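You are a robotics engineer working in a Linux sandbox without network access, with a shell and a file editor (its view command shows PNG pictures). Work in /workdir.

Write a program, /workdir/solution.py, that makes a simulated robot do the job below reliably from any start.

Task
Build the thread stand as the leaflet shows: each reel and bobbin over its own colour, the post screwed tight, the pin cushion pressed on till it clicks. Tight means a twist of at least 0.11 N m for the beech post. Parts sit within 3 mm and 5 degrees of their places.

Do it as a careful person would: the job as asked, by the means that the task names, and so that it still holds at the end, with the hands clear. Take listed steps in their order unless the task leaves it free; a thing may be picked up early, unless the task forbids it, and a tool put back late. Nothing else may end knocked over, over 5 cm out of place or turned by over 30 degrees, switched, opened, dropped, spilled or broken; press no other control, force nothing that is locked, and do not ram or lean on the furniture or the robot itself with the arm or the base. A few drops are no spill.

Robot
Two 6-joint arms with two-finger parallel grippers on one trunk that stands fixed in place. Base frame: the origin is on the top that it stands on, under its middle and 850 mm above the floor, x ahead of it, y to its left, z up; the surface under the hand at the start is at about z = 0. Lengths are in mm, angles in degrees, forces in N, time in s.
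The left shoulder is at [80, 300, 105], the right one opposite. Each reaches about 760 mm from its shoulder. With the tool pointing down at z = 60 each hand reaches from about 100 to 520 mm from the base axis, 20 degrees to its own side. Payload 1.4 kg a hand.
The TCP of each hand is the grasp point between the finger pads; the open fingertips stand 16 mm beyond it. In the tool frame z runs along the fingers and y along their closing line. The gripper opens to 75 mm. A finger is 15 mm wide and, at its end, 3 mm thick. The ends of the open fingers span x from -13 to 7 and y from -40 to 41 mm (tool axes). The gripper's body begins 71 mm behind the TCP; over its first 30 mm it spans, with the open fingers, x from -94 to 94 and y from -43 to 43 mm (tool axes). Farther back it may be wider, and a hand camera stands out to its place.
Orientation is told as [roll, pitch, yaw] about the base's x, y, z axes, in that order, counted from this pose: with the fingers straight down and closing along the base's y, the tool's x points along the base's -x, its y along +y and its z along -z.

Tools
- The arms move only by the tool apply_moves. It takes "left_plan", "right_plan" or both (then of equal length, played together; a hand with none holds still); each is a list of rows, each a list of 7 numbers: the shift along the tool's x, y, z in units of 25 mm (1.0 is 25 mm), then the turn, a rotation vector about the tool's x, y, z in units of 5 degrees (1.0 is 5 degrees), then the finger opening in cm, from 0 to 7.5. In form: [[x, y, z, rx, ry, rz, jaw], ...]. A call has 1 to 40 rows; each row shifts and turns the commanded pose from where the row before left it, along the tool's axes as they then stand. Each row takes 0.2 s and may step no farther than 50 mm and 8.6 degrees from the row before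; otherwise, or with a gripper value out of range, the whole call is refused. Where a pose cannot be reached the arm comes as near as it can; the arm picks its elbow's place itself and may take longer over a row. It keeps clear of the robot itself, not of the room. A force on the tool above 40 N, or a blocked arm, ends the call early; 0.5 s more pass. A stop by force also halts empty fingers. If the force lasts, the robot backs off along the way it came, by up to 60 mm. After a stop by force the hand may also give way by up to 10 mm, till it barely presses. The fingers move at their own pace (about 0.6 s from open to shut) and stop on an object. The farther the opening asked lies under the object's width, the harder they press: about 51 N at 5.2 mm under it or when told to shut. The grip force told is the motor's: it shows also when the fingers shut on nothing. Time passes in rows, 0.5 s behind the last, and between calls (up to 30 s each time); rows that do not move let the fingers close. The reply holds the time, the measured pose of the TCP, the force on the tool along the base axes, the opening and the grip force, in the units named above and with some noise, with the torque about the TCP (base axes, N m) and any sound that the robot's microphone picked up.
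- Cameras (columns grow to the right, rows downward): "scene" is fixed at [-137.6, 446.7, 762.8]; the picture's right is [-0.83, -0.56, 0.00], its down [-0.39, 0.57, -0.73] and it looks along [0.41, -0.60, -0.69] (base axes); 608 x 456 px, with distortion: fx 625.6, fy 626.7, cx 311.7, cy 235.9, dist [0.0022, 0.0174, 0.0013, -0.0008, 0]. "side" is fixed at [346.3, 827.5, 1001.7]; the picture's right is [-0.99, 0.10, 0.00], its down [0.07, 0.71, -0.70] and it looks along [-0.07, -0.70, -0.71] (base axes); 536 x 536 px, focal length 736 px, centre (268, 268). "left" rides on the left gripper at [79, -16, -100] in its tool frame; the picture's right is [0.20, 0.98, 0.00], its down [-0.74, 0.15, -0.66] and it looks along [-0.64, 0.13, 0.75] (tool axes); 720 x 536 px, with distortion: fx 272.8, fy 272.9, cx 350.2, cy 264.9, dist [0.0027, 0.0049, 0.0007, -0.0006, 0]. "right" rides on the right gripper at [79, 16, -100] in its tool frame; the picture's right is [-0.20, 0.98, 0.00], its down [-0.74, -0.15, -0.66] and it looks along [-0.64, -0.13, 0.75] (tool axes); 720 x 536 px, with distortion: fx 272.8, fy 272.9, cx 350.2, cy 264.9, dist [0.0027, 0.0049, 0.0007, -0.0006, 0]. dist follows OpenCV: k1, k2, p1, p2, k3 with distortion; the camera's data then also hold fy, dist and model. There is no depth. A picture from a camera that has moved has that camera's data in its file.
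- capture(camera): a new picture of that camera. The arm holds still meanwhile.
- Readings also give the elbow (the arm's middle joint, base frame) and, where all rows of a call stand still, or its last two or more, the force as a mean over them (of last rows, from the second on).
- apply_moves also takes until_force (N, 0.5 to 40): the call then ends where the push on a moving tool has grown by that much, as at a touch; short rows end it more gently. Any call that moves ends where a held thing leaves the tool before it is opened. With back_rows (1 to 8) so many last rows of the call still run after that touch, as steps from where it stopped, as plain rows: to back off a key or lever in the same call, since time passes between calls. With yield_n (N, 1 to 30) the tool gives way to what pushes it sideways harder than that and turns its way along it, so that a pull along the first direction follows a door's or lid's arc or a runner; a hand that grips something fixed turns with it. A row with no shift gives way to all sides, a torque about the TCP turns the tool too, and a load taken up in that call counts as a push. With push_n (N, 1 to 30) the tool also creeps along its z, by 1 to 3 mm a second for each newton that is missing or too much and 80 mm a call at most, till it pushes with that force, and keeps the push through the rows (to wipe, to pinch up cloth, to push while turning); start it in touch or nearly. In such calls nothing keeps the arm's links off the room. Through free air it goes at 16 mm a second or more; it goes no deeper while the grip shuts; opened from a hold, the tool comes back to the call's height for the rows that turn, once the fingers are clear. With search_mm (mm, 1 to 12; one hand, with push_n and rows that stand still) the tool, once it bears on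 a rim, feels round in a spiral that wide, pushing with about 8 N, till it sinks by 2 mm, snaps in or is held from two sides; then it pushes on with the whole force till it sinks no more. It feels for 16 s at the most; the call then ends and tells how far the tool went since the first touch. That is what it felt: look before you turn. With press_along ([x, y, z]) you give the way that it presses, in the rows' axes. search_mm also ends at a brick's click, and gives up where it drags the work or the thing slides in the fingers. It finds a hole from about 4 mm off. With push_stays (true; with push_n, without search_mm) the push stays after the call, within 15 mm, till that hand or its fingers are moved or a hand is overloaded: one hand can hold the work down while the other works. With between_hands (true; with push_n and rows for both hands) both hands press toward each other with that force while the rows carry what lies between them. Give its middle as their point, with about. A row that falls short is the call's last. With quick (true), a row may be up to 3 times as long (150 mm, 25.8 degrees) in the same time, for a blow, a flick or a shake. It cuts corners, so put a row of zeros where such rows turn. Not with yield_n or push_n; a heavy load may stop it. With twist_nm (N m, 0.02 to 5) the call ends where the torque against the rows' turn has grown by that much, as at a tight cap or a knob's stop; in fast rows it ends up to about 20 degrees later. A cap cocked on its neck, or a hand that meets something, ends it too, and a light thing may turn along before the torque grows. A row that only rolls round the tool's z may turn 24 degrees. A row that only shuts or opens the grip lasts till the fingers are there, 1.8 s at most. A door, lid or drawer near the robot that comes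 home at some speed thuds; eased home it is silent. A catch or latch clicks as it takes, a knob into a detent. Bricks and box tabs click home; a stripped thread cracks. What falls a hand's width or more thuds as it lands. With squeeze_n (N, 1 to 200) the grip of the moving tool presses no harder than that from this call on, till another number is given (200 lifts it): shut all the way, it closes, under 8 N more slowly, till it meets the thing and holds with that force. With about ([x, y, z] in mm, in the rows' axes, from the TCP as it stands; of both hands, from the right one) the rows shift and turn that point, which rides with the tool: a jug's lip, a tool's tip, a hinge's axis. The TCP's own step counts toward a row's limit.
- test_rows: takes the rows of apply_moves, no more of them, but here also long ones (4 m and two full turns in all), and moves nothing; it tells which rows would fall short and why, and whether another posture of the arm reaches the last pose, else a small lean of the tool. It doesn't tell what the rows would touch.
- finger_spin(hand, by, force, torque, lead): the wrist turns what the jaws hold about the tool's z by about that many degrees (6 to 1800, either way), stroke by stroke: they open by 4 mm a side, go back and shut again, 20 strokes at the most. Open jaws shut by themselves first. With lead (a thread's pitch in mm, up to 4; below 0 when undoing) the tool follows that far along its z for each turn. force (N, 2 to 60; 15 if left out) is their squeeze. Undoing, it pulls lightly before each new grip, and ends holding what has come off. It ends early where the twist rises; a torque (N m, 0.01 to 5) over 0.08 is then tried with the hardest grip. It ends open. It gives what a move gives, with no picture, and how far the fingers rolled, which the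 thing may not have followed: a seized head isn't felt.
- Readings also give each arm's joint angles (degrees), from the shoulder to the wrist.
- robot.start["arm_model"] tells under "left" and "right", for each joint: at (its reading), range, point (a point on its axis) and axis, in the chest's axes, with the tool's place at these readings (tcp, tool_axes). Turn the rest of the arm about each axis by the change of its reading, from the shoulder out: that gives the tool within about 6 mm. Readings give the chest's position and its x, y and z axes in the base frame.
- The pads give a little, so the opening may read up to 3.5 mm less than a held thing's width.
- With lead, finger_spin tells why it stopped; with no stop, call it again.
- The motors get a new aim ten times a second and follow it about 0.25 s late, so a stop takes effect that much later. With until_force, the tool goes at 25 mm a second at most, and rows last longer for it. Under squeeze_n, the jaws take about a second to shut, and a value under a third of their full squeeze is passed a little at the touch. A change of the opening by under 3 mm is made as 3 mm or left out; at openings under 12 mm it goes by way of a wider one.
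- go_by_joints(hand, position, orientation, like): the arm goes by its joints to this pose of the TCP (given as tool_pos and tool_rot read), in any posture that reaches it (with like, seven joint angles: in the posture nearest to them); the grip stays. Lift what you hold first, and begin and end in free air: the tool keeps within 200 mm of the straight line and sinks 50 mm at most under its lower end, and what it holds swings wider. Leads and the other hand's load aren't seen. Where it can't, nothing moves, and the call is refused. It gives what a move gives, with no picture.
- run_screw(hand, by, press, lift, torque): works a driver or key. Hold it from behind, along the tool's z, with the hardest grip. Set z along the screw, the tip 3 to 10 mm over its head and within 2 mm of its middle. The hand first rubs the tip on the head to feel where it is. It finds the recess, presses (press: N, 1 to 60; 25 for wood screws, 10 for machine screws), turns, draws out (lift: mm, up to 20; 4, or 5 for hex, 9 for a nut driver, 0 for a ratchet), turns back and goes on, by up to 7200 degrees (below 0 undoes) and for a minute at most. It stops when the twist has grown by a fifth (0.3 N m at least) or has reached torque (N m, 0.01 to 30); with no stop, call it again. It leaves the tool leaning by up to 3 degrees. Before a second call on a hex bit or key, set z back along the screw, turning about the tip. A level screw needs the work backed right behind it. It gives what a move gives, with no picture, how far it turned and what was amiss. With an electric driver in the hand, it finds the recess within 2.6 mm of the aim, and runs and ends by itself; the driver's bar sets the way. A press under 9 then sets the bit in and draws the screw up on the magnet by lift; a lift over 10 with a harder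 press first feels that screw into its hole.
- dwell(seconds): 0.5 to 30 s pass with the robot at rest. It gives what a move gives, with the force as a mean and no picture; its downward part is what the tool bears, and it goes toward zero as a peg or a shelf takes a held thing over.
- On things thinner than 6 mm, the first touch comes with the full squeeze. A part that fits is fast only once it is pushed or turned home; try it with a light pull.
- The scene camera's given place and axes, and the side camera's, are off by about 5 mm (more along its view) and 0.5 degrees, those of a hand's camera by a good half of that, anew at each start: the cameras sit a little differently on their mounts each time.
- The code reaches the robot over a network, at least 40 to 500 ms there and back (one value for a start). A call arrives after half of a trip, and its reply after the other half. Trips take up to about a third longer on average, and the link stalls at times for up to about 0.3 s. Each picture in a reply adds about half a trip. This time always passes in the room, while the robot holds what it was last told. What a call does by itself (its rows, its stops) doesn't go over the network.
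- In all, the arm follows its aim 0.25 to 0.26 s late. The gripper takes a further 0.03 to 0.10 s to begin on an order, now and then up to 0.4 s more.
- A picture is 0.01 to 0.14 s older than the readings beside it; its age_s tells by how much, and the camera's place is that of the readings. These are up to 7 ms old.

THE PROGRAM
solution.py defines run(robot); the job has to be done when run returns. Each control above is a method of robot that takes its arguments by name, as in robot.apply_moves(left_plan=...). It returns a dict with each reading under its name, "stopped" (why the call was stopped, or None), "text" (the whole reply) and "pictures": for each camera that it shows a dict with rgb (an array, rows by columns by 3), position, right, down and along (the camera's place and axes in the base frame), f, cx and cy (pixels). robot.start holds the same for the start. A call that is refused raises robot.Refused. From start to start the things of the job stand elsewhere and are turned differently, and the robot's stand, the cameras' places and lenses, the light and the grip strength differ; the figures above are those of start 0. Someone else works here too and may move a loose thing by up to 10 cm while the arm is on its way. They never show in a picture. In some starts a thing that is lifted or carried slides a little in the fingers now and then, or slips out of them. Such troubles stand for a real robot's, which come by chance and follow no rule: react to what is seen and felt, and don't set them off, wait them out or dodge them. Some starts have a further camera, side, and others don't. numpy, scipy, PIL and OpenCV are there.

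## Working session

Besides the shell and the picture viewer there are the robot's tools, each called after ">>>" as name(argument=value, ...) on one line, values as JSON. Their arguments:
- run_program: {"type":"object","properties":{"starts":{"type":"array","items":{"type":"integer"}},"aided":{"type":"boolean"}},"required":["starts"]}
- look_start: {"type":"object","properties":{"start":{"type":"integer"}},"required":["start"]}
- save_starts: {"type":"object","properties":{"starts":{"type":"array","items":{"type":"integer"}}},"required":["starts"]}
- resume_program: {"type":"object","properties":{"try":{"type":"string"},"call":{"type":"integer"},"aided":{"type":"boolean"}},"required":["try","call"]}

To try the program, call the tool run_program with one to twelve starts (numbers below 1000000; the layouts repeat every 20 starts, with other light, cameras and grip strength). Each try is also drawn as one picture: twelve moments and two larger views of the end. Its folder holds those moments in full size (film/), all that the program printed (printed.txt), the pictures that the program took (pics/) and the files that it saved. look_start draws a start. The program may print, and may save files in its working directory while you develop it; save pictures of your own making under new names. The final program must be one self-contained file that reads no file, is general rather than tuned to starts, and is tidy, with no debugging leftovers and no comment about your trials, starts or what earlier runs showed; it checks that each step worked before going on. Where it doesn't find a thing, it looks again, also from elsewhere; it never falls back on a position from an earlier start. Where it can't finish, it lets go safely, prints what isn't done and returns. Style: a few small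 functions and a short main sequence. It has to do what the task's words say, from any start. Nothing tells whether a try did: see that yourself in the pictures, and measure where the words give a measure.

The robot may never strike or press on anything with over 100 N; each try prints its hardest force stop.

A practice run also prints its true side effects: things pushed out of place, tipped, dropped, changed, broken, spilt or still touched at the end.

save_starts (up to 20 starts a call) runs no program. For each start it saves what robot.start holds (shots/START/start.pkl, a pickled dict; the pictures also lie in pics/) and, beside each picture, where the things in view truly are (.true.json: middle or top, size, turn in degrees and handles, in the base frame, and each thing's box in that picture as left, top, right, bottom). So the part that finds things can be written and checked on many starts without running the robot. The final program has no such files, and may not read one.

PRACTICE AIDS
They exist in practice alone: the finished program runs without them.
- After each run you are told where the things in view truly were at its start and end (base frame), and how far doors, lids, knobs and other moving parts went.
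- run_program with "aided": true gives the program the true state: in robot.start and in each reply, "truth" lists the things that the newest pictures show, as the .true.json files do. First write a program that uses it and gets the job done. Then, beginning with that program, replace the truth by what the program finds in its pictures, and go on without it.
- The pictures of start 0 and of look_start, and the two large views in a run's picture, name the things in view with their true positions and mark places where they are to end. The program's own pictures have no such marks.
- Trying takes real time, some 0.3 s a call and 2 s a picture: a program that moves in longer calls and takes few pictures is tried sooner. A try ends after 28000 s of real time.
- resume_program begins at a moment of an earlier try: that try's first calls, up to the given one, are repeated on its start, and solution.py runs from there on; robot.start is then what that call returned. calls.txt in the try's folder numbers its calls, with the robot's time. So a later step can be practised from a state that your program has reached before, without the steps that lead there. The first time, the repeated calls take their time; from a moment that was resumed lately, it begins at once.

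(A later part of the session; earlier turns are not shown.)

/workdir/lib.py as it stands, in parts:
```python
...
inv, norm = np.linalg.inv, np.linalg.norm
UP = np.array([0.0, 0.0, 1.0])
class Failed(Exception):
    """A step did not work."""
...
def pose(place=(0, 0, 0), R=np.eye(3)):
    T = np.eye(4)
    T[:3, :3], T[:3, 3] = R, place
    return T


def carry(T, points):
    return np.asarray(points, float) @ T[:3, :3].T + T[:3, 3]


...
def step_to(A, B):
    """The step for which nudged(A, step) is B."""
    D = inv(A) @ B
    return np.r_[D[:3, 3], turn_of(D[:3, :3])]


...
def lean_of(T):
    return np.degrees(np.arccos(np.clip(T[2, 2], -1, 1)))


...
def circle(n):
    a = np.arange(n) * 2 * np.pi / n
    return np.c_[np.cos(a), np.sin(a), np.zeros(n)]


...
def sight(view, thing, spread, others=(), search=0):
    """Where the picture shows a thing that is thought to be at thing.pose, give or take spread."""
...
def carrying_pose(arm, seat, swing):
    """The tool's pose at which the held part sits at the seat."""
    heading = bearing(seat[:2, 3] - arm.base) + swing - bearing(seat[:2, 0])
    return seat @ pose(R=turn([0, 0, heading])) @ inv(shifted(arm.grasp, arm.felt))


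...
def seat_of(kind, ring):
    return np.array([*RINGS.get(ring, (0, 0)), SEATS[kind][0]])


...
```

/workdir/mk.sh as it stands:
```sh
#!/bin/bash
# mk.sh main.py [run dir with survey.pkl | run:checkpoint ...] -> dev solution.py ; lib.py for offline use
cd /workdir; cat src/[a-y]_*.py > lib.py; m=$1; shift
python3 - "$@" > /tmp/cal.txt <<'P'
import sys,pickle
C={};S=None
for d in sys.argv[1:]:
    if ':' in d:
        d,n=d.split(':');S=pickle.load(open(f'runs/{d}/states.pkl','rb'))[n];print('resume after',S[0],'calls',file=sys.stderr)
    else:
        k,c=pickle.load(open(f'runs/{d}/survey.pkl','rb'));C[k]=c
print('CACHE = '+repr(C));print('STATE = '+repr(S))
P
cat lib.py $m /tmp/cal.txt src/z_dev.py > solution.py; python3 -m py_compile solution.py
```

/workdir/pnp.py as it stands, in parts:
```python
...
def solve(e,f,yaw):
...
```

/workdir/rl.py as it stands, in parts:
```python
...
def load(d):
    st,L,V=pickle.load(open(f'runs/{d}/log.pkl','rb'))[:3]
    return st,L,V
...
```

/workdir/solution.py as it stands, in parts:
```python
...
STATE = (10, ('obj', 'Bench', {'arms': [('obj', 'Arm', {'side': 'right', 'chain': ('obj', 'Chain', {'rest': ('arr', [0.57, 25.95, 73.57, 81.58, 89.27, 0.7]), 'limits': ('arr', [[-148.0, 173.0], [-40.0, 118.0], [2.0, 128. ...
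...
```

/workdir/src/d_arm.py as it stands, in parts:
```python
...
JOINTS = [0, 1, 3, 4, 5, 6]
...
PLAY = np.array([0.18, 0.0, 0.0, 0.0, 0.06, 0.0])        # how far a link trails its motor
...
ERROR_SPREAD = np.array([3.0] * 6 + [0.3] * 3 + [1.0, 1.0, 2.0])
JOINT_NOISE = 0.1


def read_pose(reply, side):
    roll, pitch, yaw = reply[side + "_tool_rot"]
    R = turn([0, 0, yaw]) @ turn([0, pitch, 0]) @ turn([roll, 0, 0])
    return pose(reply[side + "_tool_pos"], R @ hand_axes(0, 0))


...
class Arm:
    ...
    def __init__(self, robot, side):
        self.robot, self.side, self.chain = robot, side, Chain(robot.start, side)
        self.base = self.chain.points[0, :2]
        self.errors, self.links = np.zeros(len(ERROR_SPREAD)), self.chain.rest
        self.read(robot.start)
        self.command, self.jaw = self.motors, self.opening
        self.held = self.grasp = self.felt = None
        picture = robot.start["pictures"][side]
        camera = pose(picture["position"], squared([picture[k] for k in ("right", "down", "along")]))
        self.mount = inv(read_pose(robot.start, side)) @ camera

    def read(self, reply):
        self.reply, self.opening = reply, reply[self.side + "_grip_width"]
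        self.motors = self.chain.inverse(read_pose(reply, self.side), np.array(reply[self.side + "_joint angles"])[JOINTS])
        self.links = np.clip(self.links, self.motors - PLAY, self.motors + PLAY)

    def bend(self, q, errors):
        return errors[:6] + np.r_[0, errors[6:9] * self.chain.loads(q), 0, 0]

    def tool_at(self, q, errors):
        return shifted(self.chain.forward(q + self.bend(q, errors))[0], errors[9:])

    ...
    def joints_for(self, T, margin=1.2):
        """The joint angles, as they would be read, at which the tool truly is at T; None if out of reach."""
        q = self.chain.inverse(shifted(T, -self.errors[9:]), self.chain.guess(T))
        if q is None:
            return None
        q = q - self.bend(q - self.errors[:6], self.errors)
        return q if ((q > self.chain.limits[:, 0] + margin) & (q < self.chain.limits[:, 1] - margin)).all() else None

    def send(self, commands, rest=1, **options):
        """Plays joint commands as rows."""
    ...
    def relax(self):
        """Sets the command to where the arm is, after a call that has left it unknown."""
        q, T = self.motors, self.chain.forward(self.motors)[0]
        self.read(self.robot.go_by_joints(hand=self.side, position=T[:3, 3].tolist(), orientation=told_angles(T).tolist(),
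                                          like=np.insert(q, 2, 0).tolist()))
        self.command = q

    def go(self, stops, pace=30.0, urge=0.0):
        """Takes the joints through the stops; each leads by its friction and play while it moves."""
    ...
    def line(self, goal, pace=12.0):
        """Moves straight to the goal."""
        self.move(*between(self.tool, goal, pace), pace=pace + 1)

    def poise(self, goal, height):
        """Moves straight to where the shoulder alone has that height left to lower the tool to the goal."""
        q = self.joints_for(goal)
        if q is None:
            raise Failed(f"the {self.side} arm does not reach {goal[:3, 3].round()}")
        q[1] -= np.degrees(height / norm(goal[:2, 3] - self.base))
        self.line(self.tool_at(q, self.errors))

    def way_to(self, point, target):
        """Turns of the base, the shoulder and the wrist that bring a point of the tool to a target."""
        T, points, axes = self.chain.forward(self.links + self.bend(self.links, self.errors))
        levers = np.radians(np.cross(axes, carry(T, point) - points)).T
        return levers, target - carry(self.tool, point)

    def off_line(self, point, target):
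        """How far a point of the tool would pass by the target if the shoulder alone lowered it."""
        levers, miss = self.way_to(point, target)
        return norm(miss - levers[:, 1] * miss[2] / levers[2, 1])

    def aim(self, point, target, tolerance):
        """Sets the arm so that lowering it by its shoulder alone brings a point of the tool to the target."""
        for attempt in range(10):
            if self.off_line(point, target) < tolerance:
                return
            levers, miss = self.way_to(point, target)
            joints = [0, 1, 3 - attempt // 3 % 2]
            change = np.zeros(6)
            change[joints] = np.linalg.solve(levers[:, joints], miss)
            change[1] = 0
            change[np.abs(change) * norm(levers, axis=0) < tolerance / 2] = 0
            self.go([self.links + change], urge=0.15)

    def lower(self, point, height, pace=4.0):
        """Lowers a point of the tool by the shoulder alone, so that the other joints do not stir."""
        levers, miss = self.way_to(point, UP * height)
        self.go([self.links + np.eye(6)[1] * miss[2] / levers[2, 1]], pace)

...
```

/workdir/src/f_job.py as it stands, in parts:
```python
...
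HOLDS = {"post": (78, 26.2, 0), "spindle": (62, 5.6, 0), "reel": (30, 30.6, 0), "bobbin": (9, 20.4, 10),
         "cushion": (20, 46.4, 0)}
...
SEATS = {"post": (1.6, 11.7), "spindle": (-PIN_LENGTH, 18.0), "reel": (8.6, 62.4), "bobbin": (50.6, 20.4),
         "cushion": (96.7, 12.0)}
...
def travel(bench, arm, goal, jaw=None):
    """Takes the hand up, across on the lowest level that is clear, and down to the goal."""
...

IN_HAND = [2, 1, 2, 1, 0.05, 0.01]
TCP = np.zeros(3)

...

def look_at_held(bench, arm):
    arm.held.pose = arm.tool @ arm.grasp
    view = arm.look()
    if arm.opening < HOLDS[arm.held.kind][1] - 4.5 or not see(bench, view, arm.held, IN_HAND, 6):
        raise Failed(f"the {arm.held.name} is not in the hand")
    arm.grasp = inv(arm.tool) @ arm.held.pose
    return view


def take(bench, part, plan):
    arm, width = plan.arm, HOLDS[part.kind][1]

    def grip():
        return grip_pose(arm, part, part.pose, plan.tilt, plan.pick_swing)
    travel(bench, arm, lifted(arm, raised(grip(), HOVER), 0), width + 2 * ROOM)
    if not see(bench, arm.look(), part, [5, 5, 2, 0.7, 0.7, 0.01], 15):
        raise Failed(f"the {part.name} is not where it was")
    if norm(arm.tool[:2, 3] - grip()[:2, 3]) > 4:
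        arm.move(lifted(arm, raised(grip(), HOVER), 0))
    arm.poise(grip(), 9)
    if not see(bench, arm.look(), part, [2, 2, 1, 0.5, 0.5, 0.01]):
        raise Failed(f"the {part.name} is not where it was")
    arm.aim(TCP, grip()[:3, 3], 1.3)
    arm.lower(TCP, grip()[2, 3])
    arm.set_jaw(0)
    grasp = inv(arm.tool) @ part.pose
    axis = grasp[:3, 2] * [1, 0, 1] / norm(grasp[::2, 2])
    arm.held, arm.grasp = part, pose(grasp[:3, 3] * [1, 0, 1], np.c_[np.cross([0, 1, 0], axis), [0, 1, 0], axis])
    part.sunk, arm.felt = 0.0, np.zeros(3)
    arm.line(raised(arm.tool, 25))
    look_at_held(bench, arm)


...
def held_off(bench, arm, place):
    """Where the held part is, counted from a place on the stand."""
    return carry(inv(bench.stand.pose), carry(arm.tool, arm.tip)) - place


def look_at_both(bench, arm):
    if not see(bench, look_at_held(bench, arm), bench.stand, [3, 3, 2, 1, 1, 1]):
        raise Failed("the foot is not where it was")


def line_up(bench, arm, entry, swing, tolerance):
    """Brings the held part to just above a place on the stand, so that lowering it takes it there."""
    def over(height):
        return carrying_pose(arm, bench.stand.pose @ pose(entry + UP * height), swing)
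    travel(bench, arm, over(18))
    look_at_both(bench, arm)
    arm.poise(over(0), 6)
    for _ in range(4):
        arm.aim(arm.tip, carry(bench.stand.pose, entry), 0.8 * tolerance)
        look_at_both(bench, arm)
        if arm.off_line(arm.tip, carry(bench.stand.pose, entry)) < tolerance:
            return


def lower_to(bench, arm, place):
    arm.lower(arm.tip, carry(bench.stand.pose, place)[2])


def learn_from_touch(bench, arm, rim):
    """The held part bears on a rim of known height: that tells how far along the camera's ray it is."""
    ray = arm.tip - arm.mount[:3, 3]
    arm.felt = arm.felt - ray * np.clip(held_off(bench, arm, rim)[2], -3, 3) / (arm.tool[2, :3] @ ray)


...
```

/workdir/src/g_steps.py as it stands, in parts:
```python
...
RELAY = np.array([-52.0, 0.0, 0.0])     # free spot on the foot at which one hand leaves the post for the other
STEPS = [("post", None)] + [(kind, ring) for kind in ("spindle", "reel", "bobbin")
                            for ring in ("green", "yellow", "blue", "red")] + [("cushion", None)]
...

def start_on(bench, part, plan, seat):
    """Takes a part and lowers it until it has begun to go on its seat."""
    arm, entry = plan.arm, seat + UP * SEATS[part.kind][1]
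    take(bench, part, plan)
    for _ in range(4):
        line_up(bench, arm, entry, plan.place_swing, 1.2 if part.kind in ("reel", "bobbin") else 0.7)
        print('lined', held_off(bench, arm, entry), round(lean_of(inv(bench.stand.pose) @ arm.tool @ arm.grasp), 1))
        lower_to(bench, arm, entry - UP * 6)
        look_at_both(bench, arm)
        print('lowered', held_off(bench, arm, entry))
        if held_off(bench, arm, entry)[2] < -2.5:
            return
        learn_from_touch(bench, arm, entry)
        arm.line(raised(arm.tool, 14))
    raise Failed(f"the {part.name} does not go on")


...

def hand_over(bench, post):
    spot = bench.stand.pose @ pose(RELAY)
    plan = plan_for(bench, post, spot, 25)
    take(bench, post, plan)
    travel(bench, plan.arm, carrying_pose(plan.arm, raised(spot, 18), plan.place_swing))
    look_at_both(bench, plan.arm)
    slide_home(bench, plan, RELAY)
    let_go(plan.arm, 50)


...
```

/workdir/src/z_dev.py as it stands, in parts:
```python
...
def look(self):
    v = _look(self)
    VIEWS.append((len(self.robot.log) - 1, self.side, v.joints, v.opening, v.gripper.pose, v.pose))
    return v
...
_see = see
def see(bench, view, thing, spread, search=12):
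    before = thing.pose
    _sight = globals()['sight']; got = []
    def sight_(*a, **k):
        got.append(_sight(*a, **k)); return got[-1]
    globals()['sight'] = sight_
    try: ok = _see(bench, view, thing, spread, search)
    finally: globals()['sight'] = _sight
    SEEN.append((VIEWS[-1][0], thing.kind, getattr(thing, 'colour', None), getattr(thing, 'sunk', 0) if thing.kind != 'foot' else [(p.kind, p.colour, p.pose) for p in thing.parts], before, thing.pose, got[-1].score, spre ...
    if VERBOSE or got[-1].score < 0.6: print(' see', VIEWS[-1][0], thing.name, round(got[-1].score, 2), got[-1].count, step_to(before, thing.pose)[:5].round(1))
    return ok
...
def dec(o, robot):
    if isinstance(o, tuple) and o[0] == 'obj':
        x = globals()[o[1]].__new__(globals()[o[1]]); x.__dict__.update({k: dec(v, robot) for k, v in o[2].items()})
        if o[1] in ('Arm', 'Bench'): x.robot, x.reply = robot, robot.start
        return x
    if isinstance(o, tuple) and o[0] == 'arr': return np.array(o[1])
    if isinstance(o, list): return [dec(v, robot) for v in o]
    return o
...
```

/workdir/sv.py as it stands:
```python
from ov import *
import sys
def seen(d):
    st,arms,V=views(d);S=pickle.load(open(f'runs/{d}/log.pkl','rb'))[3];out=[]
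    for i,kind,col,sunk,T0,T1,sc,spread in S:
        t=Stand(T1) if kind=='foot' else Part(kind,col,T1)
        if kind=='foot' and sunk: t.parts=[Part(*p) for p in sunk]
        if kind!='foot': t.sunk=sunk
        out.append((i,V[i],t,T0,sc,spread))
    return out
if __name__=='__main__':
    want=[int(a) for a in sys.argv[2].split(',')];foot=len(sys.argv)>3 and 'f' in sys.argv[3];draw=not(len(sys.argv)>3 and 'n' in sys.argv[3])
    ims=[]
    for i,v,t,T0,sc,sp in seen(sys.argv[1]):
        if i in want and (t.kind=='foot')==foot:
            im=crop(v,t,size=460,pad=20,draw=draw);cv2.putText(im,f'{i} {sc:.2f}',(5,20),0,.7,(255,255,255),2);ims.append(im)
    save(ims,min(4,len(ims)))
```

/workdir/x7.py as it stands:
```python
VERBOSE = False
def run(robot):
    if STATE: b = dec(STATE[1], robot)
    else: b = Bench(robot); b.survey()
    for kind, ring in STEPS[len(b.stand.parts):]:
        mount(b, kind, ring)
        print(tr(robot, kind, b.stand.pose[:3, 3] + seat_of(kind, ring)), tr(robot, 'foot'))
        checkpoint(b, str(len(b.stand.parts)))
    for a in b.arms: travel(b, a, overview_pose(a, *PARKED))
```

```bash
cd /workdir && python3 - <<'E'
s=open('src/d_arm.py').read()
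old=s[s.index("    def read(self, reply):"):s.index("    def bend(self")]
new='''    def read(self, reply):
        """Takes the joint angles from a reply; the tool's pose, told more finely, refines them."""
        self.reply, self.opening = reply, reply[self.side + "_grip_width"]
        told = np.array(reply[self.side + "_joint angles"])[JOINTS]
        T, slopes = self.chain.slopes(told)
        miss = step_to(T, read_pose(reply, self.side))
        self.motors = told + np.linalg.solve(slopes.T @ slopes + 0.5 * np.eye(6), slopes.T @ miss)
        self.links = np.clip(self.links, self.motors - PLAY, self.motors + PLAY)

'''
open('src/d_arm.py','w').write(s.replace(old,new))
E
cat > x9.py <<'E'
VERBOSE = False
def run(robot):
    b = dec(STATE[1], robot); arm = b.arms[1]
    part = sorted([p for p in b.parts if p.kind == 'spindle'], key=lambda p: p.pose[1, 3])[1]; arm.held = part
    seat = seat_of('spindle', 'blue'); entry = seat + UP * 18
    rng = np.random.default_rng(0)
    over = lambda h: carrying_pose(arm, b.stand.pose @ pose(entry + UP * h), 0)
    for j in (3, 2):
        arm.line(over(55)); arm.line(over(45)); D = []
        for push in (1.0, 1.25, 1.5, 1.75, 2.0, 2.5, 3.0):
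            for s in (1, -1) * 3:
                arm.relax(); m = arm.motors; q = m + np.eye(6)[j] * s * push
                arm.send([q], rest=1)
                D.append((s, push, (q - arm.motors)[j] * s, (arm.motors - m)[5 - j]))
                if abs(arm.motors[j] - arm.joints_for(over(45))[j]) > 3.5: arm.line(over(45))
        D = np.array(D)
        for s in (1, -1):
            print(j, s, 'lag', *D[D[:, 0] == s, 2].reshape(-1, 3)); print('   other', *D[D[:, 0] == s, 3].reshape(-1, 3))
E
./mk.sh x9.py 015_start17:held
```

```text
resume after 10 calls
```

>>> resume_program(try="015_start17", call=81, aided=true)

```text
start 17: the program ran to its end; ended at 497 s after 177 calls; force stops 0; side effects: ts pin2 is still touched; picture: runs/019_start17/film.png
truly, at the start (base frame, mm): stone stand foot middle [300.0, -50.0, 21.0], turned -90.0 degrees; brass spindle middle [345.0, 232.0, 53.0], turned -90.0 degrees; red cotton reel middle [335.0, -300.0, 25.0], turned -90.0 degrees; red machine bobbin middle [265.0, -250.0, 10.0], turned -90.0 degrees; brass spindle middle [345.0, 187.0, 53.0], turned -90.0 degrees; blue cotton reel middle [335.0, -198.0, 25.0], turned -90.0 degrees; blue machine bobbin middle [265.0, -352.0, 10.0], turned -90.0 degrees; brass spindle middle [345.0, 143.0, 53.0], turned -90.0 degrees; yellow cotton reel middle [335.0, -352.0, 25.0], turned -90.0 degrees; yellow machine bobbin middle [265.0, -199.0, 10.0], turned -90.0 degrees; brass spindle middle [345.0, 97.0, 53.0], turned -90.0 degrees; green cotton reel middle [335.0, -249.0, 25.0], turned -90.0 degrees; green machine bobbin middle [265.0, -301.0, 10.0], turned -90.0 degrees; beech post middle [268.0, 210.0, 58.0], turned -90.0 degrees; purple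 pin cushion middle [268.0, 125.0, 22.0], turned -90.0 degrees; reel tray middle [300.0, -275.0, 6.0], turned -90.0 degrees
truly, at the end (base frame, mm): stone stand foot middle [300.0, -50.0, 21.0], turned -90.0 degrees; brass spindle middle [345.0, 233.0, 53.0], turned -90.0 degrees; red cotton reel middle [335.0, -300.0, 25.0], turned -90.0 degrees; red machine bobbin middle [265.0, -250.0, 10.0], turned -90.0 degrees; brass spindle middle [345.0, 188.0, 53.0], turned -90.0 degrees; blue cotton reel middle [335.0, -198.0, 25.0], turned -90.0 degrees; blue machine bobbin middle [265.0, -352.0, 10.0], turned -90.0 degrees; brass spindle middle [256.0, -104.0, 124.0], turned -127.0 degrees; yellow cotton reel middle [335.0, -352.0, 25.0], turned -90.0 degrees; yellow machine bobbin middle [265.0, -199.0, 10.0], turned -90.0 degrees; brass spindle middle [345.0, 98.0, 53.0], turned -90.0 degrees; green cotton reel middle [335.0, -249.0, 25.0], turned -90.0 degrees; green machine bobbin middle [265.0, -301.0, 10.0], turned -90.0 degrees; beech post middle [300.0, -50.0, 83.0], turned -141.0 degrees; purple pin cushion middle [268.0, 125.0, 22.0], turned -90.0 degrees; reel tray middle [300.0, -275.0, 6.0], turned -90.0 degrees
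3 1 lag [0.24 0.24 0.35] [0.82 0.85 0.76] [0.41 0.58 0.46] [0.94 0.95 1.09] [1.2  0.91 1.15] [0.91 0.88 1.08] [0.96 1.   1.37]
   other [-0.02 -0.01 -0.04] [ 0.14  0.01 -0.04] [-0.02 -0.03 -0.02] [ 0.   -0.03  0.12] [0.24 0.1  0.65] [0.05 0.08 0.17] [-0.01  0.06  0.48]
3 -1 lag [0.31 0.29 0.32] [0.85 0.82 0.85] [0.4  0.35 0.35] [0.9  0.76 0.85] [0.62 0.56 0.5 ] [0.31 0.57 0.35] [1.04 0.52 0.56]
   other [-0.01  0.24 -0.03] [-0.01 -0.04 -0.01] [0.12 0.16 0.02] [0.01 0.02 0.01] [ 0.   -0.    0.03] [0.06 0.06 0.06] [-0.01  0.03  0.05]
2 1 lag [0.4  0.77 0.55] [0.47 0.49 0.52] [ 0.09  0.77 -0.52] [0.11 0.44 0.41] [ 0.08 -0.22  1.03] [ 1.07  0.63 -0.58] [-0.17 -0.09 -0.15]
   other [-0.07  0.02 -0.01] [-0.02 -0.01 -0.03] [-0.06  0.02 -0.08] [-0.04  0.06 -0.01] [-0.05 -0.04 -0.02] [ 0.03 -0.04 -0.08] [ 0.01 -0.04 -0.1 ]
2 -1 lag [0.99 0.98 0.92] [0.85 0.52 0.85] [1.41 1.47 1.18] [0.27 0.21 0.79] [1.05 1.54 0.85] [1.77 1.56 1.03] [0.33 1.11 0.32]
   other [-0.02 -0.03  0.03] [0.02 0.06 0.09] [ 0.04 -0.02  0.03] [0.03 0.03 0.04] [ 0.03  0.02 -0.04] [-0.07 -0.03  0.05] [-0.01 -0.   -0.04]
```

```bash
cd /workdir && cat runs/014_start17/printed.txt | head -60; python3 - <<'E'
import pickle
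S=pickle.load(open('runs/014_start17/log.pkl','rb'))[3]
print([(s[0],round(s[6],2)) for s in S if s[1]=='spindle'])
E
```

```text
spindle green right (17, -12, 0)
lined [ 0.24 -0.23  1.98] 0.7
lowered [ 0.11 -0.17  1.83]
lined [0.31 0.36 2.76] 0.7
lowered [-1.27 -0.68 -4.32]
home [-1.44 -0.77  0.32] [-1.1, -0.3, 2.1]
confirm brass spindle [-0.62 -0.54  0.48 -0.06 -0.01  0.  ]
([348.0, -98.0, 54.0], -94.0, 0, 9.0) ([300.0, -50.0, 21.0], -90.0, 0, 0.0)
== checkpoint 2 after 47 calls
spindle yellow left (12, 0, 0)
lined [ 0.82 -0.68  1.93] 0.9
lowered [ 0.72 -0.67  1.91]
lined [-0.03  0.19  0.11] 0.4
lowered [-1.23  1.04 -5.34]
home [-0.66  0.61  0.2 ] [-1.1, 1.4, 2.0]
confirm brass spindle [ 0.42 -0.12 -0.3  -0.87 -1.24 -0.  ]
([348.0, -2.0, 54.0], -108.0, 0, 9.0) ([300.0, -50.0, 21.0], -90.0, 0, 0.0)
== checkpoint 3 after 86 calls
spindle blue left (12, 0, 0)
 see 104 brass spindle 0.46 54 [ 1.5  0.3  1.  -0.2  0. ]
lined [ 0.12  0.5  -2.06] 0.3
 see 106 brass spindle 0.48 45 [ 0.7 -0.   0.5 -0.1  0. ]
lowered [ 0.44 -0.12 -1.57]
 see 132 brass spindle 0.49 49 [ 0.  -0.1 -0.2 -0.1 -0. ]
 see 143 brass spindle 0.52 49 [ 0.1 -0.  -0.  -0.1 -0. ]
 see 154 brass spindle 0.5 49 [ 0.  -0.  -0.1 -0.1 -0. ]
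lined [-0.82  1.02 -1.47] 0.4
 see 156 brass spindle 0.48 46 [ 0.  -0.  -0.1 -0.  -0. ]
lowered [-0.79  0.96 -1.79]
 see 171 brass spindle 0.55 58 [-0.2 -0.2 -0.1 -0.1  0. ]
 see 182 brass spindle 0.51 59 [ 0.1  0.1  0.   0.  -0. ]
 see 186 brass spindle 0.49 58 [ 0.3  0.1 -0.  -0.  -0. ]
 see 190 brass spindle 0.51 59 [ 0.2  0.1 -0.2  0.1 -0. ]
lined [ 0.77 -0.97  3.77] 0.9
 see 192 brass spindle 0.57 59 [ 0.3  0.  -0.3  0.  -0. ]
lowered [ 0.8  -0.79  3.4 ]
 see 198 brass spindle 0.47 60 [ 0.  -0.1 -0.1  0.   0. ]
lined [ 0.13 -0.08 -0.79] 0.3
 see 200 brass spindle 0.53 57 [-0.  -0.  -0.1 -0.   0. ]
lowered [-0.07 -0.22 -1.28]
Traceback (most recent call last):
  File "solution.py", line 1246, in run
    _run(tap)
    ~~~~^^^^^
  File "solution.py", line 1183, in run
    mount(b, kind, ring)
    ~~~~~^^^^^^^^^^^^^^^
  File "solution.py", line 1167, in mount
    start_on(bench, part, plan, seat)
    ~~~~~~~~^^^^^^^^^^^^^^^^^^^^^^^^^
  File "solution.py", line 1103, in start_on
    raise Failed(f"the {part.name} does not go on")
<run_path>.Failed: the brass spindle does not go on

[(2, np.float64(0.92)), (4, np.float64(0.95)), (8, np.float64(0.93)), (11, np.float64(0.85)), (14, np.float64(0.86)), (19, np.float64(0.82)), (22, np.float64(0.83)), (24, np.float64(0.78)), (26, np.float64(0.83)), (29, np.float64(0.87)), (32, np.float64(0.82)), (36, np.float64(0.85)), (39, np.float64(0.86)), (41, np.float64(0.81)), (46, np.float64(0.81)), (50, np.float64(0.92)), (52, np.float64(0.86)), (56, np.float64(0.82)), (58, np.float64(0.78)), (70, np.float64(0.75)), (72, np.float64(0.71)), (75, np.float64(0.78)), (78, np.float64(0.7)), (80, np.float64(0.88)), (85, np.float64(0.83)), (88, np.float64(0.91)), (90, np.float64(0.9)), (94, np.float64(0.8)), (97, np.float64(0.81)), (104, np.float64(0.46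)), (106, np.float64(0.48)), (109, np.float64(0.78)), (121, np.float64(0.6)), (132, np.float64(0.49)), (143, np.float64(0.52)), (154, np.float64(0.5)), (156, np.float64(0.48)), (159, np.float64(0.75)), (171, np.float64(0.55)), (182, np.float64(0.51)), (186, np.float64(0.49)), (190, np.float64(0.51)), (192, np.float64(0.57)), (195, np.float64(0.76)), (198, np.float64(0.47)), (200, np.float64(0.53))]
```

```bash
cd /workdir && python3 sv.py 014_start17 94,97,104,192 && cp v/m1.png v/a.png && python3 sv.py 014_start17 94,97,104,192 n && python3 -c "
import cv2,numpy as np
cv2.imwrite('v/m1.png',np.vstack([cv2.imread('v/a.png'),cv2.imread('v/m1.png')]))"
```

```text
(no output)
```

View /workdir/v/m1.png

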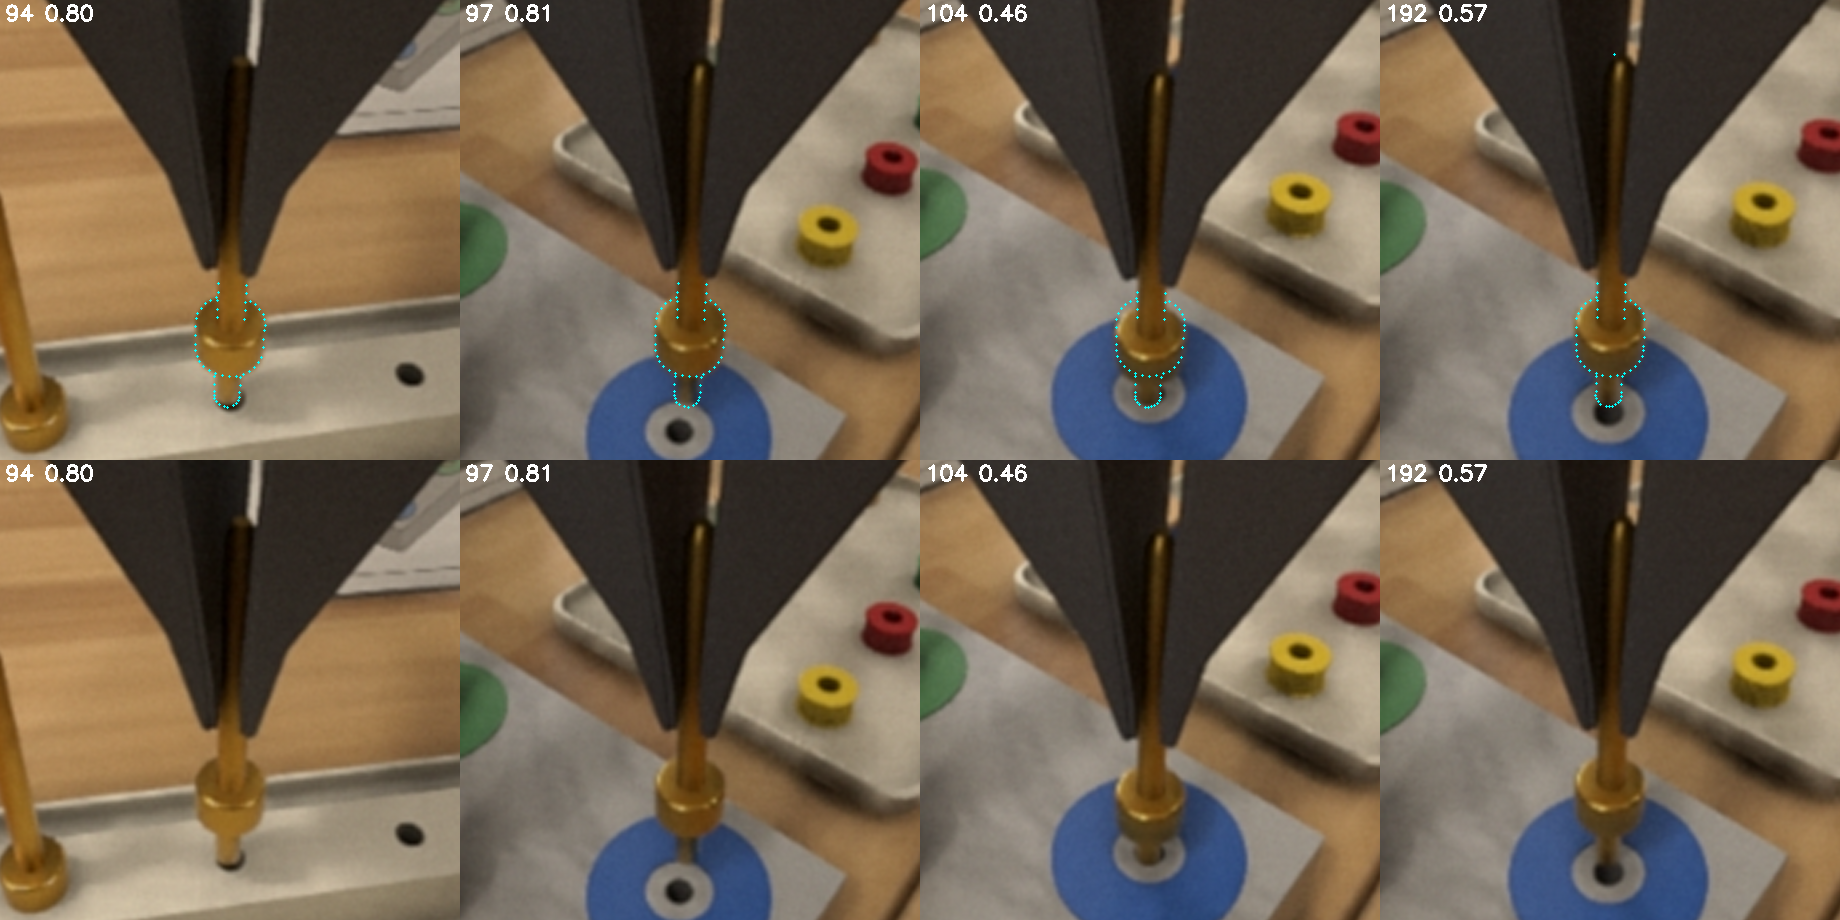

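```bash
cd /workdir && python3 - <<'E'
s=open('src/d_arm.py').read()
old=s[s.index("    def aim(self"):s.index("    def lower(self")]
new='''    def aim(self, point, target, tolerance):
        """Sets the arm so that lowering it by its shoulder alone brings a point of the tool to the target.

        The wrist moves in jerks of a few millimetres, so it is nudged until one of them ends near enough.
        """
        for _ in range(30):
            if self.off_line(point, target) < tolerance:
                break
            levers, miss = self.way_to(point, target)
            change = np.zeros(6)
            change[[0, 1, 3]] = np.linalg.solve(levers[:, [0, 1, 3]], miss)
            change[1] = (miss[2] + POISE) / levers[2, 1] if miss[2] > -POISE / 2 else 0
            change[np.abs(change) * norm(levers, axis=0) < 0.7 * tolerance] = 0
            self.go([self.links + change], urge=0.15)
        self.relax()

'''
s=s.replace(old,new)
s=s.replace('''    def poise(self, goal, height):
        """Moves straight to where the shoulder alone has that height left to lower the tool to the goal."""
        q = self.joints_for(goal)
        if q is None:
            raise Failed(f"the {self.side} arm does not reach {goal[:3, 3].round()}")
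        q[1] -= np.degrees(height / norm(goal[:2, 3] - self.base))
''','''    def poise(self, goal):
        """Moves straight to just over the goal, from where the shoulder alone lowers the tool to it."""
        q = self.joints_for(goal)
        if q is None:
            raise Failed(f"the {self.side} arm does not reach {goal[:3, 3].round()}")
        q[1] -= np.degrees(POISE / norm(goal[:2, 3] - self.base))
        self.relax()
''')
s=s.replace("JOINT_NOISE = 0.1\n","JOINT_NOISE = 0.1\nPOISE = 9.0     # the height from which the last, exact move down begins\n")
s=s.replace('''        self.command, self.jaw = self.motors, self.opening
''','''        self.jaw = self.opening
''')
s=s.replace('''        self.mount = inv(read_pose(robot.start, side)) @ camera
''','''        self.mount = inv(read_pose(robot.start, side)) @ camera
        self.relax()
''')
s=s.replace('''        """Sets the command to where the arm is, after a call that has left it unknown."""''','''        """Sets the command to where the arm is, so that no joint pulls."""''')
open('src/d_arm.py','w').write(s)

s=open('src/f_job.py').read()
s=s.replace("arm.poise(grip(), 9)","arm.poise(grip())")
s=s.replace('''IN_HAND = [2, 1, 2, 1, 0.05, 0.01]
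''','''GRIPPED = [1, 0.5, 1.5, 0.5, 0.05, 0.01]      # how far a part may lie from where it was seen before the grip
SLID = [0.1, 0.3, 3, 0.1, 0.05, 0.01]         # how far it may slide in the fingers
''')
old=s[s.index("def see(bench"):s.index("def take(bench")]
new='''def see(bench, view, thing, spread, search=12, least=0.4):
    """Corrects a thing's pose by a view, if that shows it."""
    seen = sight(view, thing, spread, [t for t in [bench.stand, *bench.parts] if t is not thing], search)
    if seen.score > least:
        thing.pose = seen.pose
    return seen.score > least


def look_at_held(bench, arm, spread=SLID):
    arm.held.pose = arm.tool @ arm.grasp
    view = arm.look()
    if arm.opening < HOLDS[arm.held.kind][1] - 4.5:
        raise Failed(f"the {arm.held.name} is not in the hand")
    see(bench, view, arm.held, spread, 6, 0.65)
    arm.grasp = inv(arm.tool) @ arm.held.pose
    return view


'''
s=s.replace(old,new).replace("    look_at_held(bench, arm)\n\n\ndef carrying","    look_at_held(bench, arm, GRIPPED)\n\n\ndef carrying")
old=s[s.index("def line_up(bench"):s.index("def lower_to(bench")]
new='''def line_up(bench, arm, place, tolerance):
    """Aims the held part at a place on the stand just under it, and checks that by eye."""
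    for _ in range(4):
        arm.aim(arm.tip, carry(bench.stand.pose, place), 0.8 * tolerance)
        look_at_both(bench, arm)
        if arm.off_line(arm.tip, carry(bench.stand.pose, place)) < tolerance:
            return


'''
s=s.replace(old,new)
open('src/f_job.py','w').write(s)

s=open('src/g_steps.py').read()
old=s[s.index("def start_on("):s.index("def hand_over(")]
new='''def start_on(bench, plan, seat):
    """Lowers the held part until it has begun to go on its seat; after each miss it lifts and aims anew."""
    arm, part = plan.arm, plan.arm.held
    entry = seat + UP * SEATS[part.kind][1]
    travel(bench, arm, carrying_pose(arm, bench.stand.pose @ pose(entry + UP * 18), plan.place_swing))
    look_at_both(bench, arm)
    arm.poise(carrying_pose(arm, bench.stand.pose @ pose(entry), plan.place_swing))
    for offset in FEELING:
        n = len(arm.robot.log)
        line_up(bench, arm, entry + offset, 1.2 if part.kind in ("reel", "bobbin") else 0.55)
        print('lined', len(arm.robot.log) - n, held_off(bench, arm, entry), round(arm.off_line(arm.tip, carry(bench.stand.pose, entry + offset)), 2), round(lean_of(inv(bench.stand.pose) @ arm.tool @ arm.grasp), 1), end=' ')
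        lower_to(bench, arm, entry - UP * 8)
        look_at_both(bench, arm)
        print('lowered', held_off(bench, arm, entry), arm.reply[arm.side + '_ft_force'])
        if held_off(bench, arm, entry)[2] < -3.5:
            return
        learn_from_touch(bench, arm, entry)
        lower_to(bench, arm, entry + UP * POISE)
    raise Failed(f"the {part.name} does not go on")


def slide_home(bench, plan, seat):
    arm = plan.arm
    arm.poise(carrying_pose(arm, bench.stand.pose @ pose(seat), plan.place_swing))
    lower_to(bench, arm, seat - UP * 3)
    print('home', held_off(bench, arm, seat), arm.reply[arm.side + '_ft_force'])


'''
s=s.replace(old,new).replace("    start_on(bench, part, plan, seat)\n","    take(bench, part, plan)\n    start_on(bench, plan, seat)\n")
s=s.replace("STEPS = [","FEELING = np.vstack([np.zeros((3, 3)), 0.9 * circle(6)])     # where a part is tried, one place after the other\nSTEPS = [")
open('src/g_steps.py','w').write(s)
s=open('src/z_dev.py').read()
s=s.replace("def see(bench, view, thing, spread, search=12):","def see(bench, view, thing, spread, *a):").replace("_see(bench, view, thing, spread, search)","_see(bench, view, thing, spread, *a)")
open('src/z_dev.py','w').write(s)
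E
./mk.sh x7.py 012_start17:1
```

```text
resume after 71 calls
```

>>> resume_program(try="012_start17", call=71, aided=true)

```text
start 17: the program ran to its end; ended at 713 s after 289 calls; force stops 0; side effects: none; picture: runs/020_start17/film.png
truly, at the start (base frame, mm): stone stand foot middle [300.0, -50.0, 21.0], turned -90.0 degrees; brass spindle middle [345.0, 232.0, 53.0], turned -90.0 degrees; red cotton reel middle [335.0, -300.0, 25.0], turned -90.0 degrees; red machine bobbin middle [265.0, -250.0, 10.0], turned -90.0 degrees; brass spindle middle [345.0, 187.0, 53.0], turned -90.0 degrees; blue cotton reel middle [335.0, -198.0, 25.0], turned -90.0 degrees; blue machine bobbin middle [265.0, -352.0, 10.0], turned -90.0 degrees; brass spindle middle [345.0, 143.0, 53.0], turned -90.0 degrees; yellow cotton reel middle [335.0, -352.0, 25.0], turned -90.0 degrees; yellow machine bobbin middle [265.0, -199.0, 10.0], turned -90.0 degrees; brass spindle middle [345.0, 97.0, 53.0], turned -90.0 degrees; green cotton reel middle [335.0, -249.0, 25.0], turned -90.0 degrees; green machine bobbin middle [265.0, -301.0, 10.0], turned -90.0 degrees; beech post middle [268.0, 210.0, 58.0], turned -90.0 degrees; purple pin cushion middle [268.0, 125.0, 22.0], turned -90.0 degrees; reel tray middle [300.0, -275.0, 6.0], turned -90.0 degrees
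truly, at the end (base frame, mm): stone stand foot middle [301.0, -50.0, 21.0], turned -89.0 degrees; brass spindle middle [252.0, -3.0, 54.0], turned -137.0 degrees; red cotton reel middle [251.0, -3.0, 57.0], turned -38.0 degrees; red machine bobbin middle [265.0, -249.0, 10.0], turned -90.0 degrees; brass spindle middle [253.0, -99.0, 54.0], turned -136.0 degrees; blue cotton reel middle [253.0, -99.0, 57.0], turned -20.0 degrees; blue machine bobbin middle [265.0, -351.0, 10.0], turned -90.0 degrees; brass spindle middle [348.0, -1.0, 54.0], turned -108.0 degrees; yellow cotton reel middle [348.0, 0.0, 57.0], turned 51.0 degrees; yellow machine bobbin middle [265.0, -198.0, 10.0], turned -90.0 degrees; brass spindle middle [349.0, -97.0, 54.0], turned -100.0 degrees; green cotton reel middle [349.0, -97.0, 57.0], turned 84.0 degrees; green machine bobbin middle [265.0, -300.0, 10.0], turned -90.0 degrees; beech post middle [301.0, -50.0, 83.0], turned -141.0 degrees; purple pin cushion middle [268.0, 125.0, 22.0], turned -90.0 degrees; spindle tray middle [300.0, 165.0, 13.0], turned -90.0 degrees
l 0.55 133 [ 0.  0.  0. -0. -0.]
lined 3 [-0.35 -0.37  6.03] 0.52 1.3  see 178 green reel 0.57 133 [ 0.  0.  0.  0. -0.]
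lowered [-0.47 -0.25 -1.49] [-1.3, -1.5, 4.1]
 see 184 green reel 0.54 133 [-0.  0. -0.  0.  0.]
lined 5 [-0.15  0.68  8.6 ] 0.7 1.9 lowered [-0.52  0.54 -8.45] [-1.0, -0.5, -1.0]
home [0.01 3.3  1.33] [0.5, -0.3, 4.7]
confirm green reel [-0.69  0.    0.91  1.28  0.08  0.  ]
([349.0, -97.0, 57.0], 84.0, 0, 36.0) ([301.0, -50.0, 21.0], -89.0, 0, 0.0)
== checkpoint 6 after 193 calls
reel yellow right (12, -36, 48)
 see 217 foot 0.59 351 [-0.1  0.  -0.2 -0.1  0. ]
lined 6 [0.11 0.88 5.79] 0.89 1.0  see 219 foot 0.54 334 [ 0.1 -0.3 -0.3 -0.1 -0.1]
lowered [ 0.1   0.65 -2.99] [0.6, 0.5, 1.2]
lined 4 [-0.67 -0.67  6.89] 0.92 1.0  see 226 foot 0.52 325 [ 0.1 -0.2  0.2 -0.2 -0.2]
lowered [-0.74 -1.1  -5.04] [-1.0, -0.9, 0.0]
home [-1.21 -1.82  2.2 ] [-2.3, -2.2, 3.4]
 see 232 foot 0.54 259 [ 0.1  0.4 -0.8  0.2  0. ]
confirm yellow reel [-0.5   1.38  0.21  1.31 -0.13  0.  ]
([348.0, 0.0, 57.0], 51.0, 0, 36.0) ([301.0, -50.0, 21.0], -89.0, 0, 0.0)
== checkpoint 7 after 233 calls
reel blue right (22, -48, 0)
 see 238 blue reel 0.54 166 [ 1.2  1.7 -0.4 -0.3 -0.1]
 see 244 blue reel 0.55 131 [0. 0. 0. 0. 0.]
 see 247 blue reel 0.57 135 [ 0. -0.  0. -0. -0.]
 see 252 blue reel 0.57 133 [-0.  0.  0. -0. -0.]
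lined 3 [-0.47  0.9   7.14] 0.97 1.4  see 254 blue reel 0.57 133 [ 0.  0.  0.  0. -0.]
lowered [-0.83  0.54 -6.86] [-0.5, 0.2, 0.4]
home [-1.61 -2.09  0.37] [-1.0, -1.3, 4.7]
confirm blue reel [ 0.63 -0.18 -0.56  0.6  -0.62 -0.  ]
([253.0, -99.0, 57.0], -20.0, 0, 36.0) ([301.0, -50.0, 21.0], -89.0, 0, 0.0)
== checkpoint 8 after 261 calls
reel red right (28, -72, -72)
 see 275 red reel 0.56 133 [0. 0. 0. 0. 0.]
 see 280 red reel 0.56 133 [-0.  0.  0.  0.  0.]
lined 3 [ 0.59 -0.07  6.8 ] 0.62 1.5  see 282 red reel 0.52 133 [0. 0. 0. 0. 0.]
lowered [ 0.47 -0.23 -6.49] [0.0, -0.4, -0.1]
home [-0.58 -1.27 -0.48] [0.1, -0.7, 3.7]
confirm red reel [ 0.03 -1.15 -0.59 -0.86 -0.91  0.  ]
([251.0, -3.0, 57.0], -38.0, 0, 36.0) ([301.0, -50.0, 21.0], -89.0, 0, 0.0)
== checkpoint 9 after 289 calls
Traceback (most recent call last):
  File "solution.py", line 1259, in run
    _run(tap)
    ~~~~^^^^^
  File "solution.py", line 1196, in run
    mount(b, kind, ring)
    ~~~~~^^^^^^^^^^^^^^^
  File "solution.py", line 1178, in mount
    print(kind, ring, plan.arm.side, plan[1:])
                      ^^^^^^^^
AttributeError: 'NoneType' object has no attribute 'arm'
```

```bash
cd /workdir && head -60 runs/020_start17/printed.txt; cat runs/020_start17/calls.txt | awk 'NR%40==0'
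```

```text
spindle green right (17, -12, 0)
lined 15 [1.18 0.79 5.83] 0.16 1.3 lowered [-1.69 -1.   -6.72] [-0.6, -0.4, 0.8]
home [-1.85 -0.79  0.58] [-2.7, -1.2, 3.1]
confirm brass spindle [-0.99 -0.45  0.58 -0.22  0.42 -0.  ]
([348.0, -98.0, 54.0], -94.0, 0, 9.0) ([300.0, -50.0, 21.0], -90.0, 0, 0.0)
== checkpoint 2 after 39 calls
spindle yellow left (12, 0, 0)
 see 50 brass spindle 0.57 63 [-0.  0.  0. -0.  0.]
lined 10 [ 0.17 -0.62  3.12] 0.3 0.8 lowered [ 0.02 -0.52  2.16] [-3.3, 2.3, 1.6]
lined 11 [ 0.88 -0.8   6.61] 0.09 1.3 lowered [-0.8   0.84 -3.71] [0.6, -0.7, 0.2]
home [-1.63  1.32  0.22] [-0.9, 2.4, 3.3]
confirm brass spindle [-0.16  0.4  -0.56 -0.8  -1.16 -0.  ]
([348.0, -2.0, 54.0], -110.0, 0, 9.0) ([300.0, -50.0, 21.0], -90.0, 0, 0.0)
== checkpoint 3 after 87 calls
spindle blue left (12, 0, 0)
lined 10 [ 0.22 -0.57  4.51] 0.18 0.8  see 114 brass spindle 0.53 47 [-0.  0.  0.  0. -0.]
lowered [-0.91  1.62 -6.18] [-0.9, 2.2, 0.0]
home [-1.02  1.12  0.93] [-1.1, 0.4, 4.3]
confirm brass spindle [-0.34  0.39 -0.26  0.12  0.11 -0.  ]
([252.0, -98.0, 54.0], -135.0, 0, 9.0) ([300.0, -50.0, 21.0], -90.0, 0, 0.0)
== checkpoint 4 after 121 calls
spindle red left (22, 0, 0)
lined 9 [ 0.31 -0.74  5.77] 0.44 1.0  see 148 brass spindle 0.53 51 [-0.  0.  0. -0. -0.]
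lowered [-1.68  2.07 -7.74] [-1.9, 0.8, -0.7]
home [-1.87  1.53  1.09] [-1.1, 1.3, 1.5]
 see 154 brass spindle 0.55 90 [ 0.1 -0.2  0.2 -0.2 -0.1]
confirm brass spindle [ 0.13 -0.18  0.22 -0.18 -0.14  0.  ]
([252.0, -2.0, 54.0], -138.0, 0, 9.0) ([300.0, -50.0, 21.0], -90.0, 0, 0.0)
== checkpoint 5 after 155 calls
reel green right (28, -72, 72)
 see 171 green reel 0.58 133 [0. 0. 0. 0. 0.]
 see 176 green reel 0.55 133 [ 0.  0.  0. -0. -0.]
lined 3 [-0.35 -0.37  6.03] 0.52 1.3  see 178 green reel 0.57 133 [ 0.  0.  0.  0. -0.]
lowered [-0.47 -0.25 -1.49] [-1.3, -1.5, 4.1]
 see 184 green reel 0.54 133 [-0.  0. -0.  0.  0.]
lined 5 [-0.15  0.68  8.6 ] 0.7 1.9 lowered [-0.52  0.54 -8.45] [-1.0, -0.5, -1.0]
home [0.01 3.3  1.33] [0.5, -0.3, 4.7]
confirm green reel [-0.69  0.    0.91  1.28  0.08  0.  ]
([349.0, -97.0, 57.0], 84.0, 0, 36.0) ([301.0, -50.0, 21.0], -89.0, 0, 0.0)
== checkpoint 6 after 193 calls
reel yellow right (12, -36, 48)
 see 217 foot 0.59 351 [-0.1  0.  -0.2 -0.1  0. ]
lined 6 [0.11 0.88 5.79] 0.89 1.0  see 219 foot 0.54 334 [ 0.1 -0.3 -0.3 -0.1 -0.1]
lowered [ 0.1   0.65 -2.99] [0.6, 0.5, 1.2]
lined 4 [-0.67 -0.67  6.89] 0.92 1.0  see 226 foot 0.52 325 [ 0.1 -0.2  0.2 -0.2 -0.2]
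lowered [-0.74 -1.1  -5.04] [-1.0, -0.9, 0.0]
home [-1.21 -1.82  2.2 ] [-2.3, -2.2, 3.4]
 see 232 foot 0.54 259 [ 0.1  0.4 -0.8  0.2  0. ]
confirm yellow reel [-0.5   1.38  0.21  1.31 -0.13  0.  ]
([348.0, 0.0, 57.0], 51.0, 0, 36.0) ([301.0, -50.0, 21.0], -89.0, 0, 0.0)
== checkpoint 7 after 233 calls
reel blue right (22, -48, 0)
 see 238 blue reel 0.54 166 [ 1.2  1.7 -0.4 -0.3 -0.1]
 see 244 blue reel 0.55 131 [0. 0. 0. 0. 0.]
 see 247 blue reel 0.57 135 [ 0. -0.  0. -0. -0.]
 see 252 blue reel 0.57 133 [-0.  0.  0. -0. -0.]
lined 3 [-0.47  0.9   7.14] 0.97 1.4  see 254 blue reel 0.57 133 [ 0.  0.  0.  0. -0.]
lowered [-0.83  0.54 -6.86] [-0.5, 0.2, 0.4]
home [-1.61 -2.09  0.37] [-1.0, -1.3, 4.7]
confirm blue reel [ 0.63 -0.18 -0.56  0.6  -0.62 -0.  ]
40 68.6 s apply_moves
80 283.6 s apply_moves
120 338.9 s apply_moves
160 389.6 s apply_moves
200 445.8 s go_by_joints
240 505.5 s apply_moves
280 583.5 s apply_moves
320 647.1 s go_by_joints
360 712.3 s capture
```

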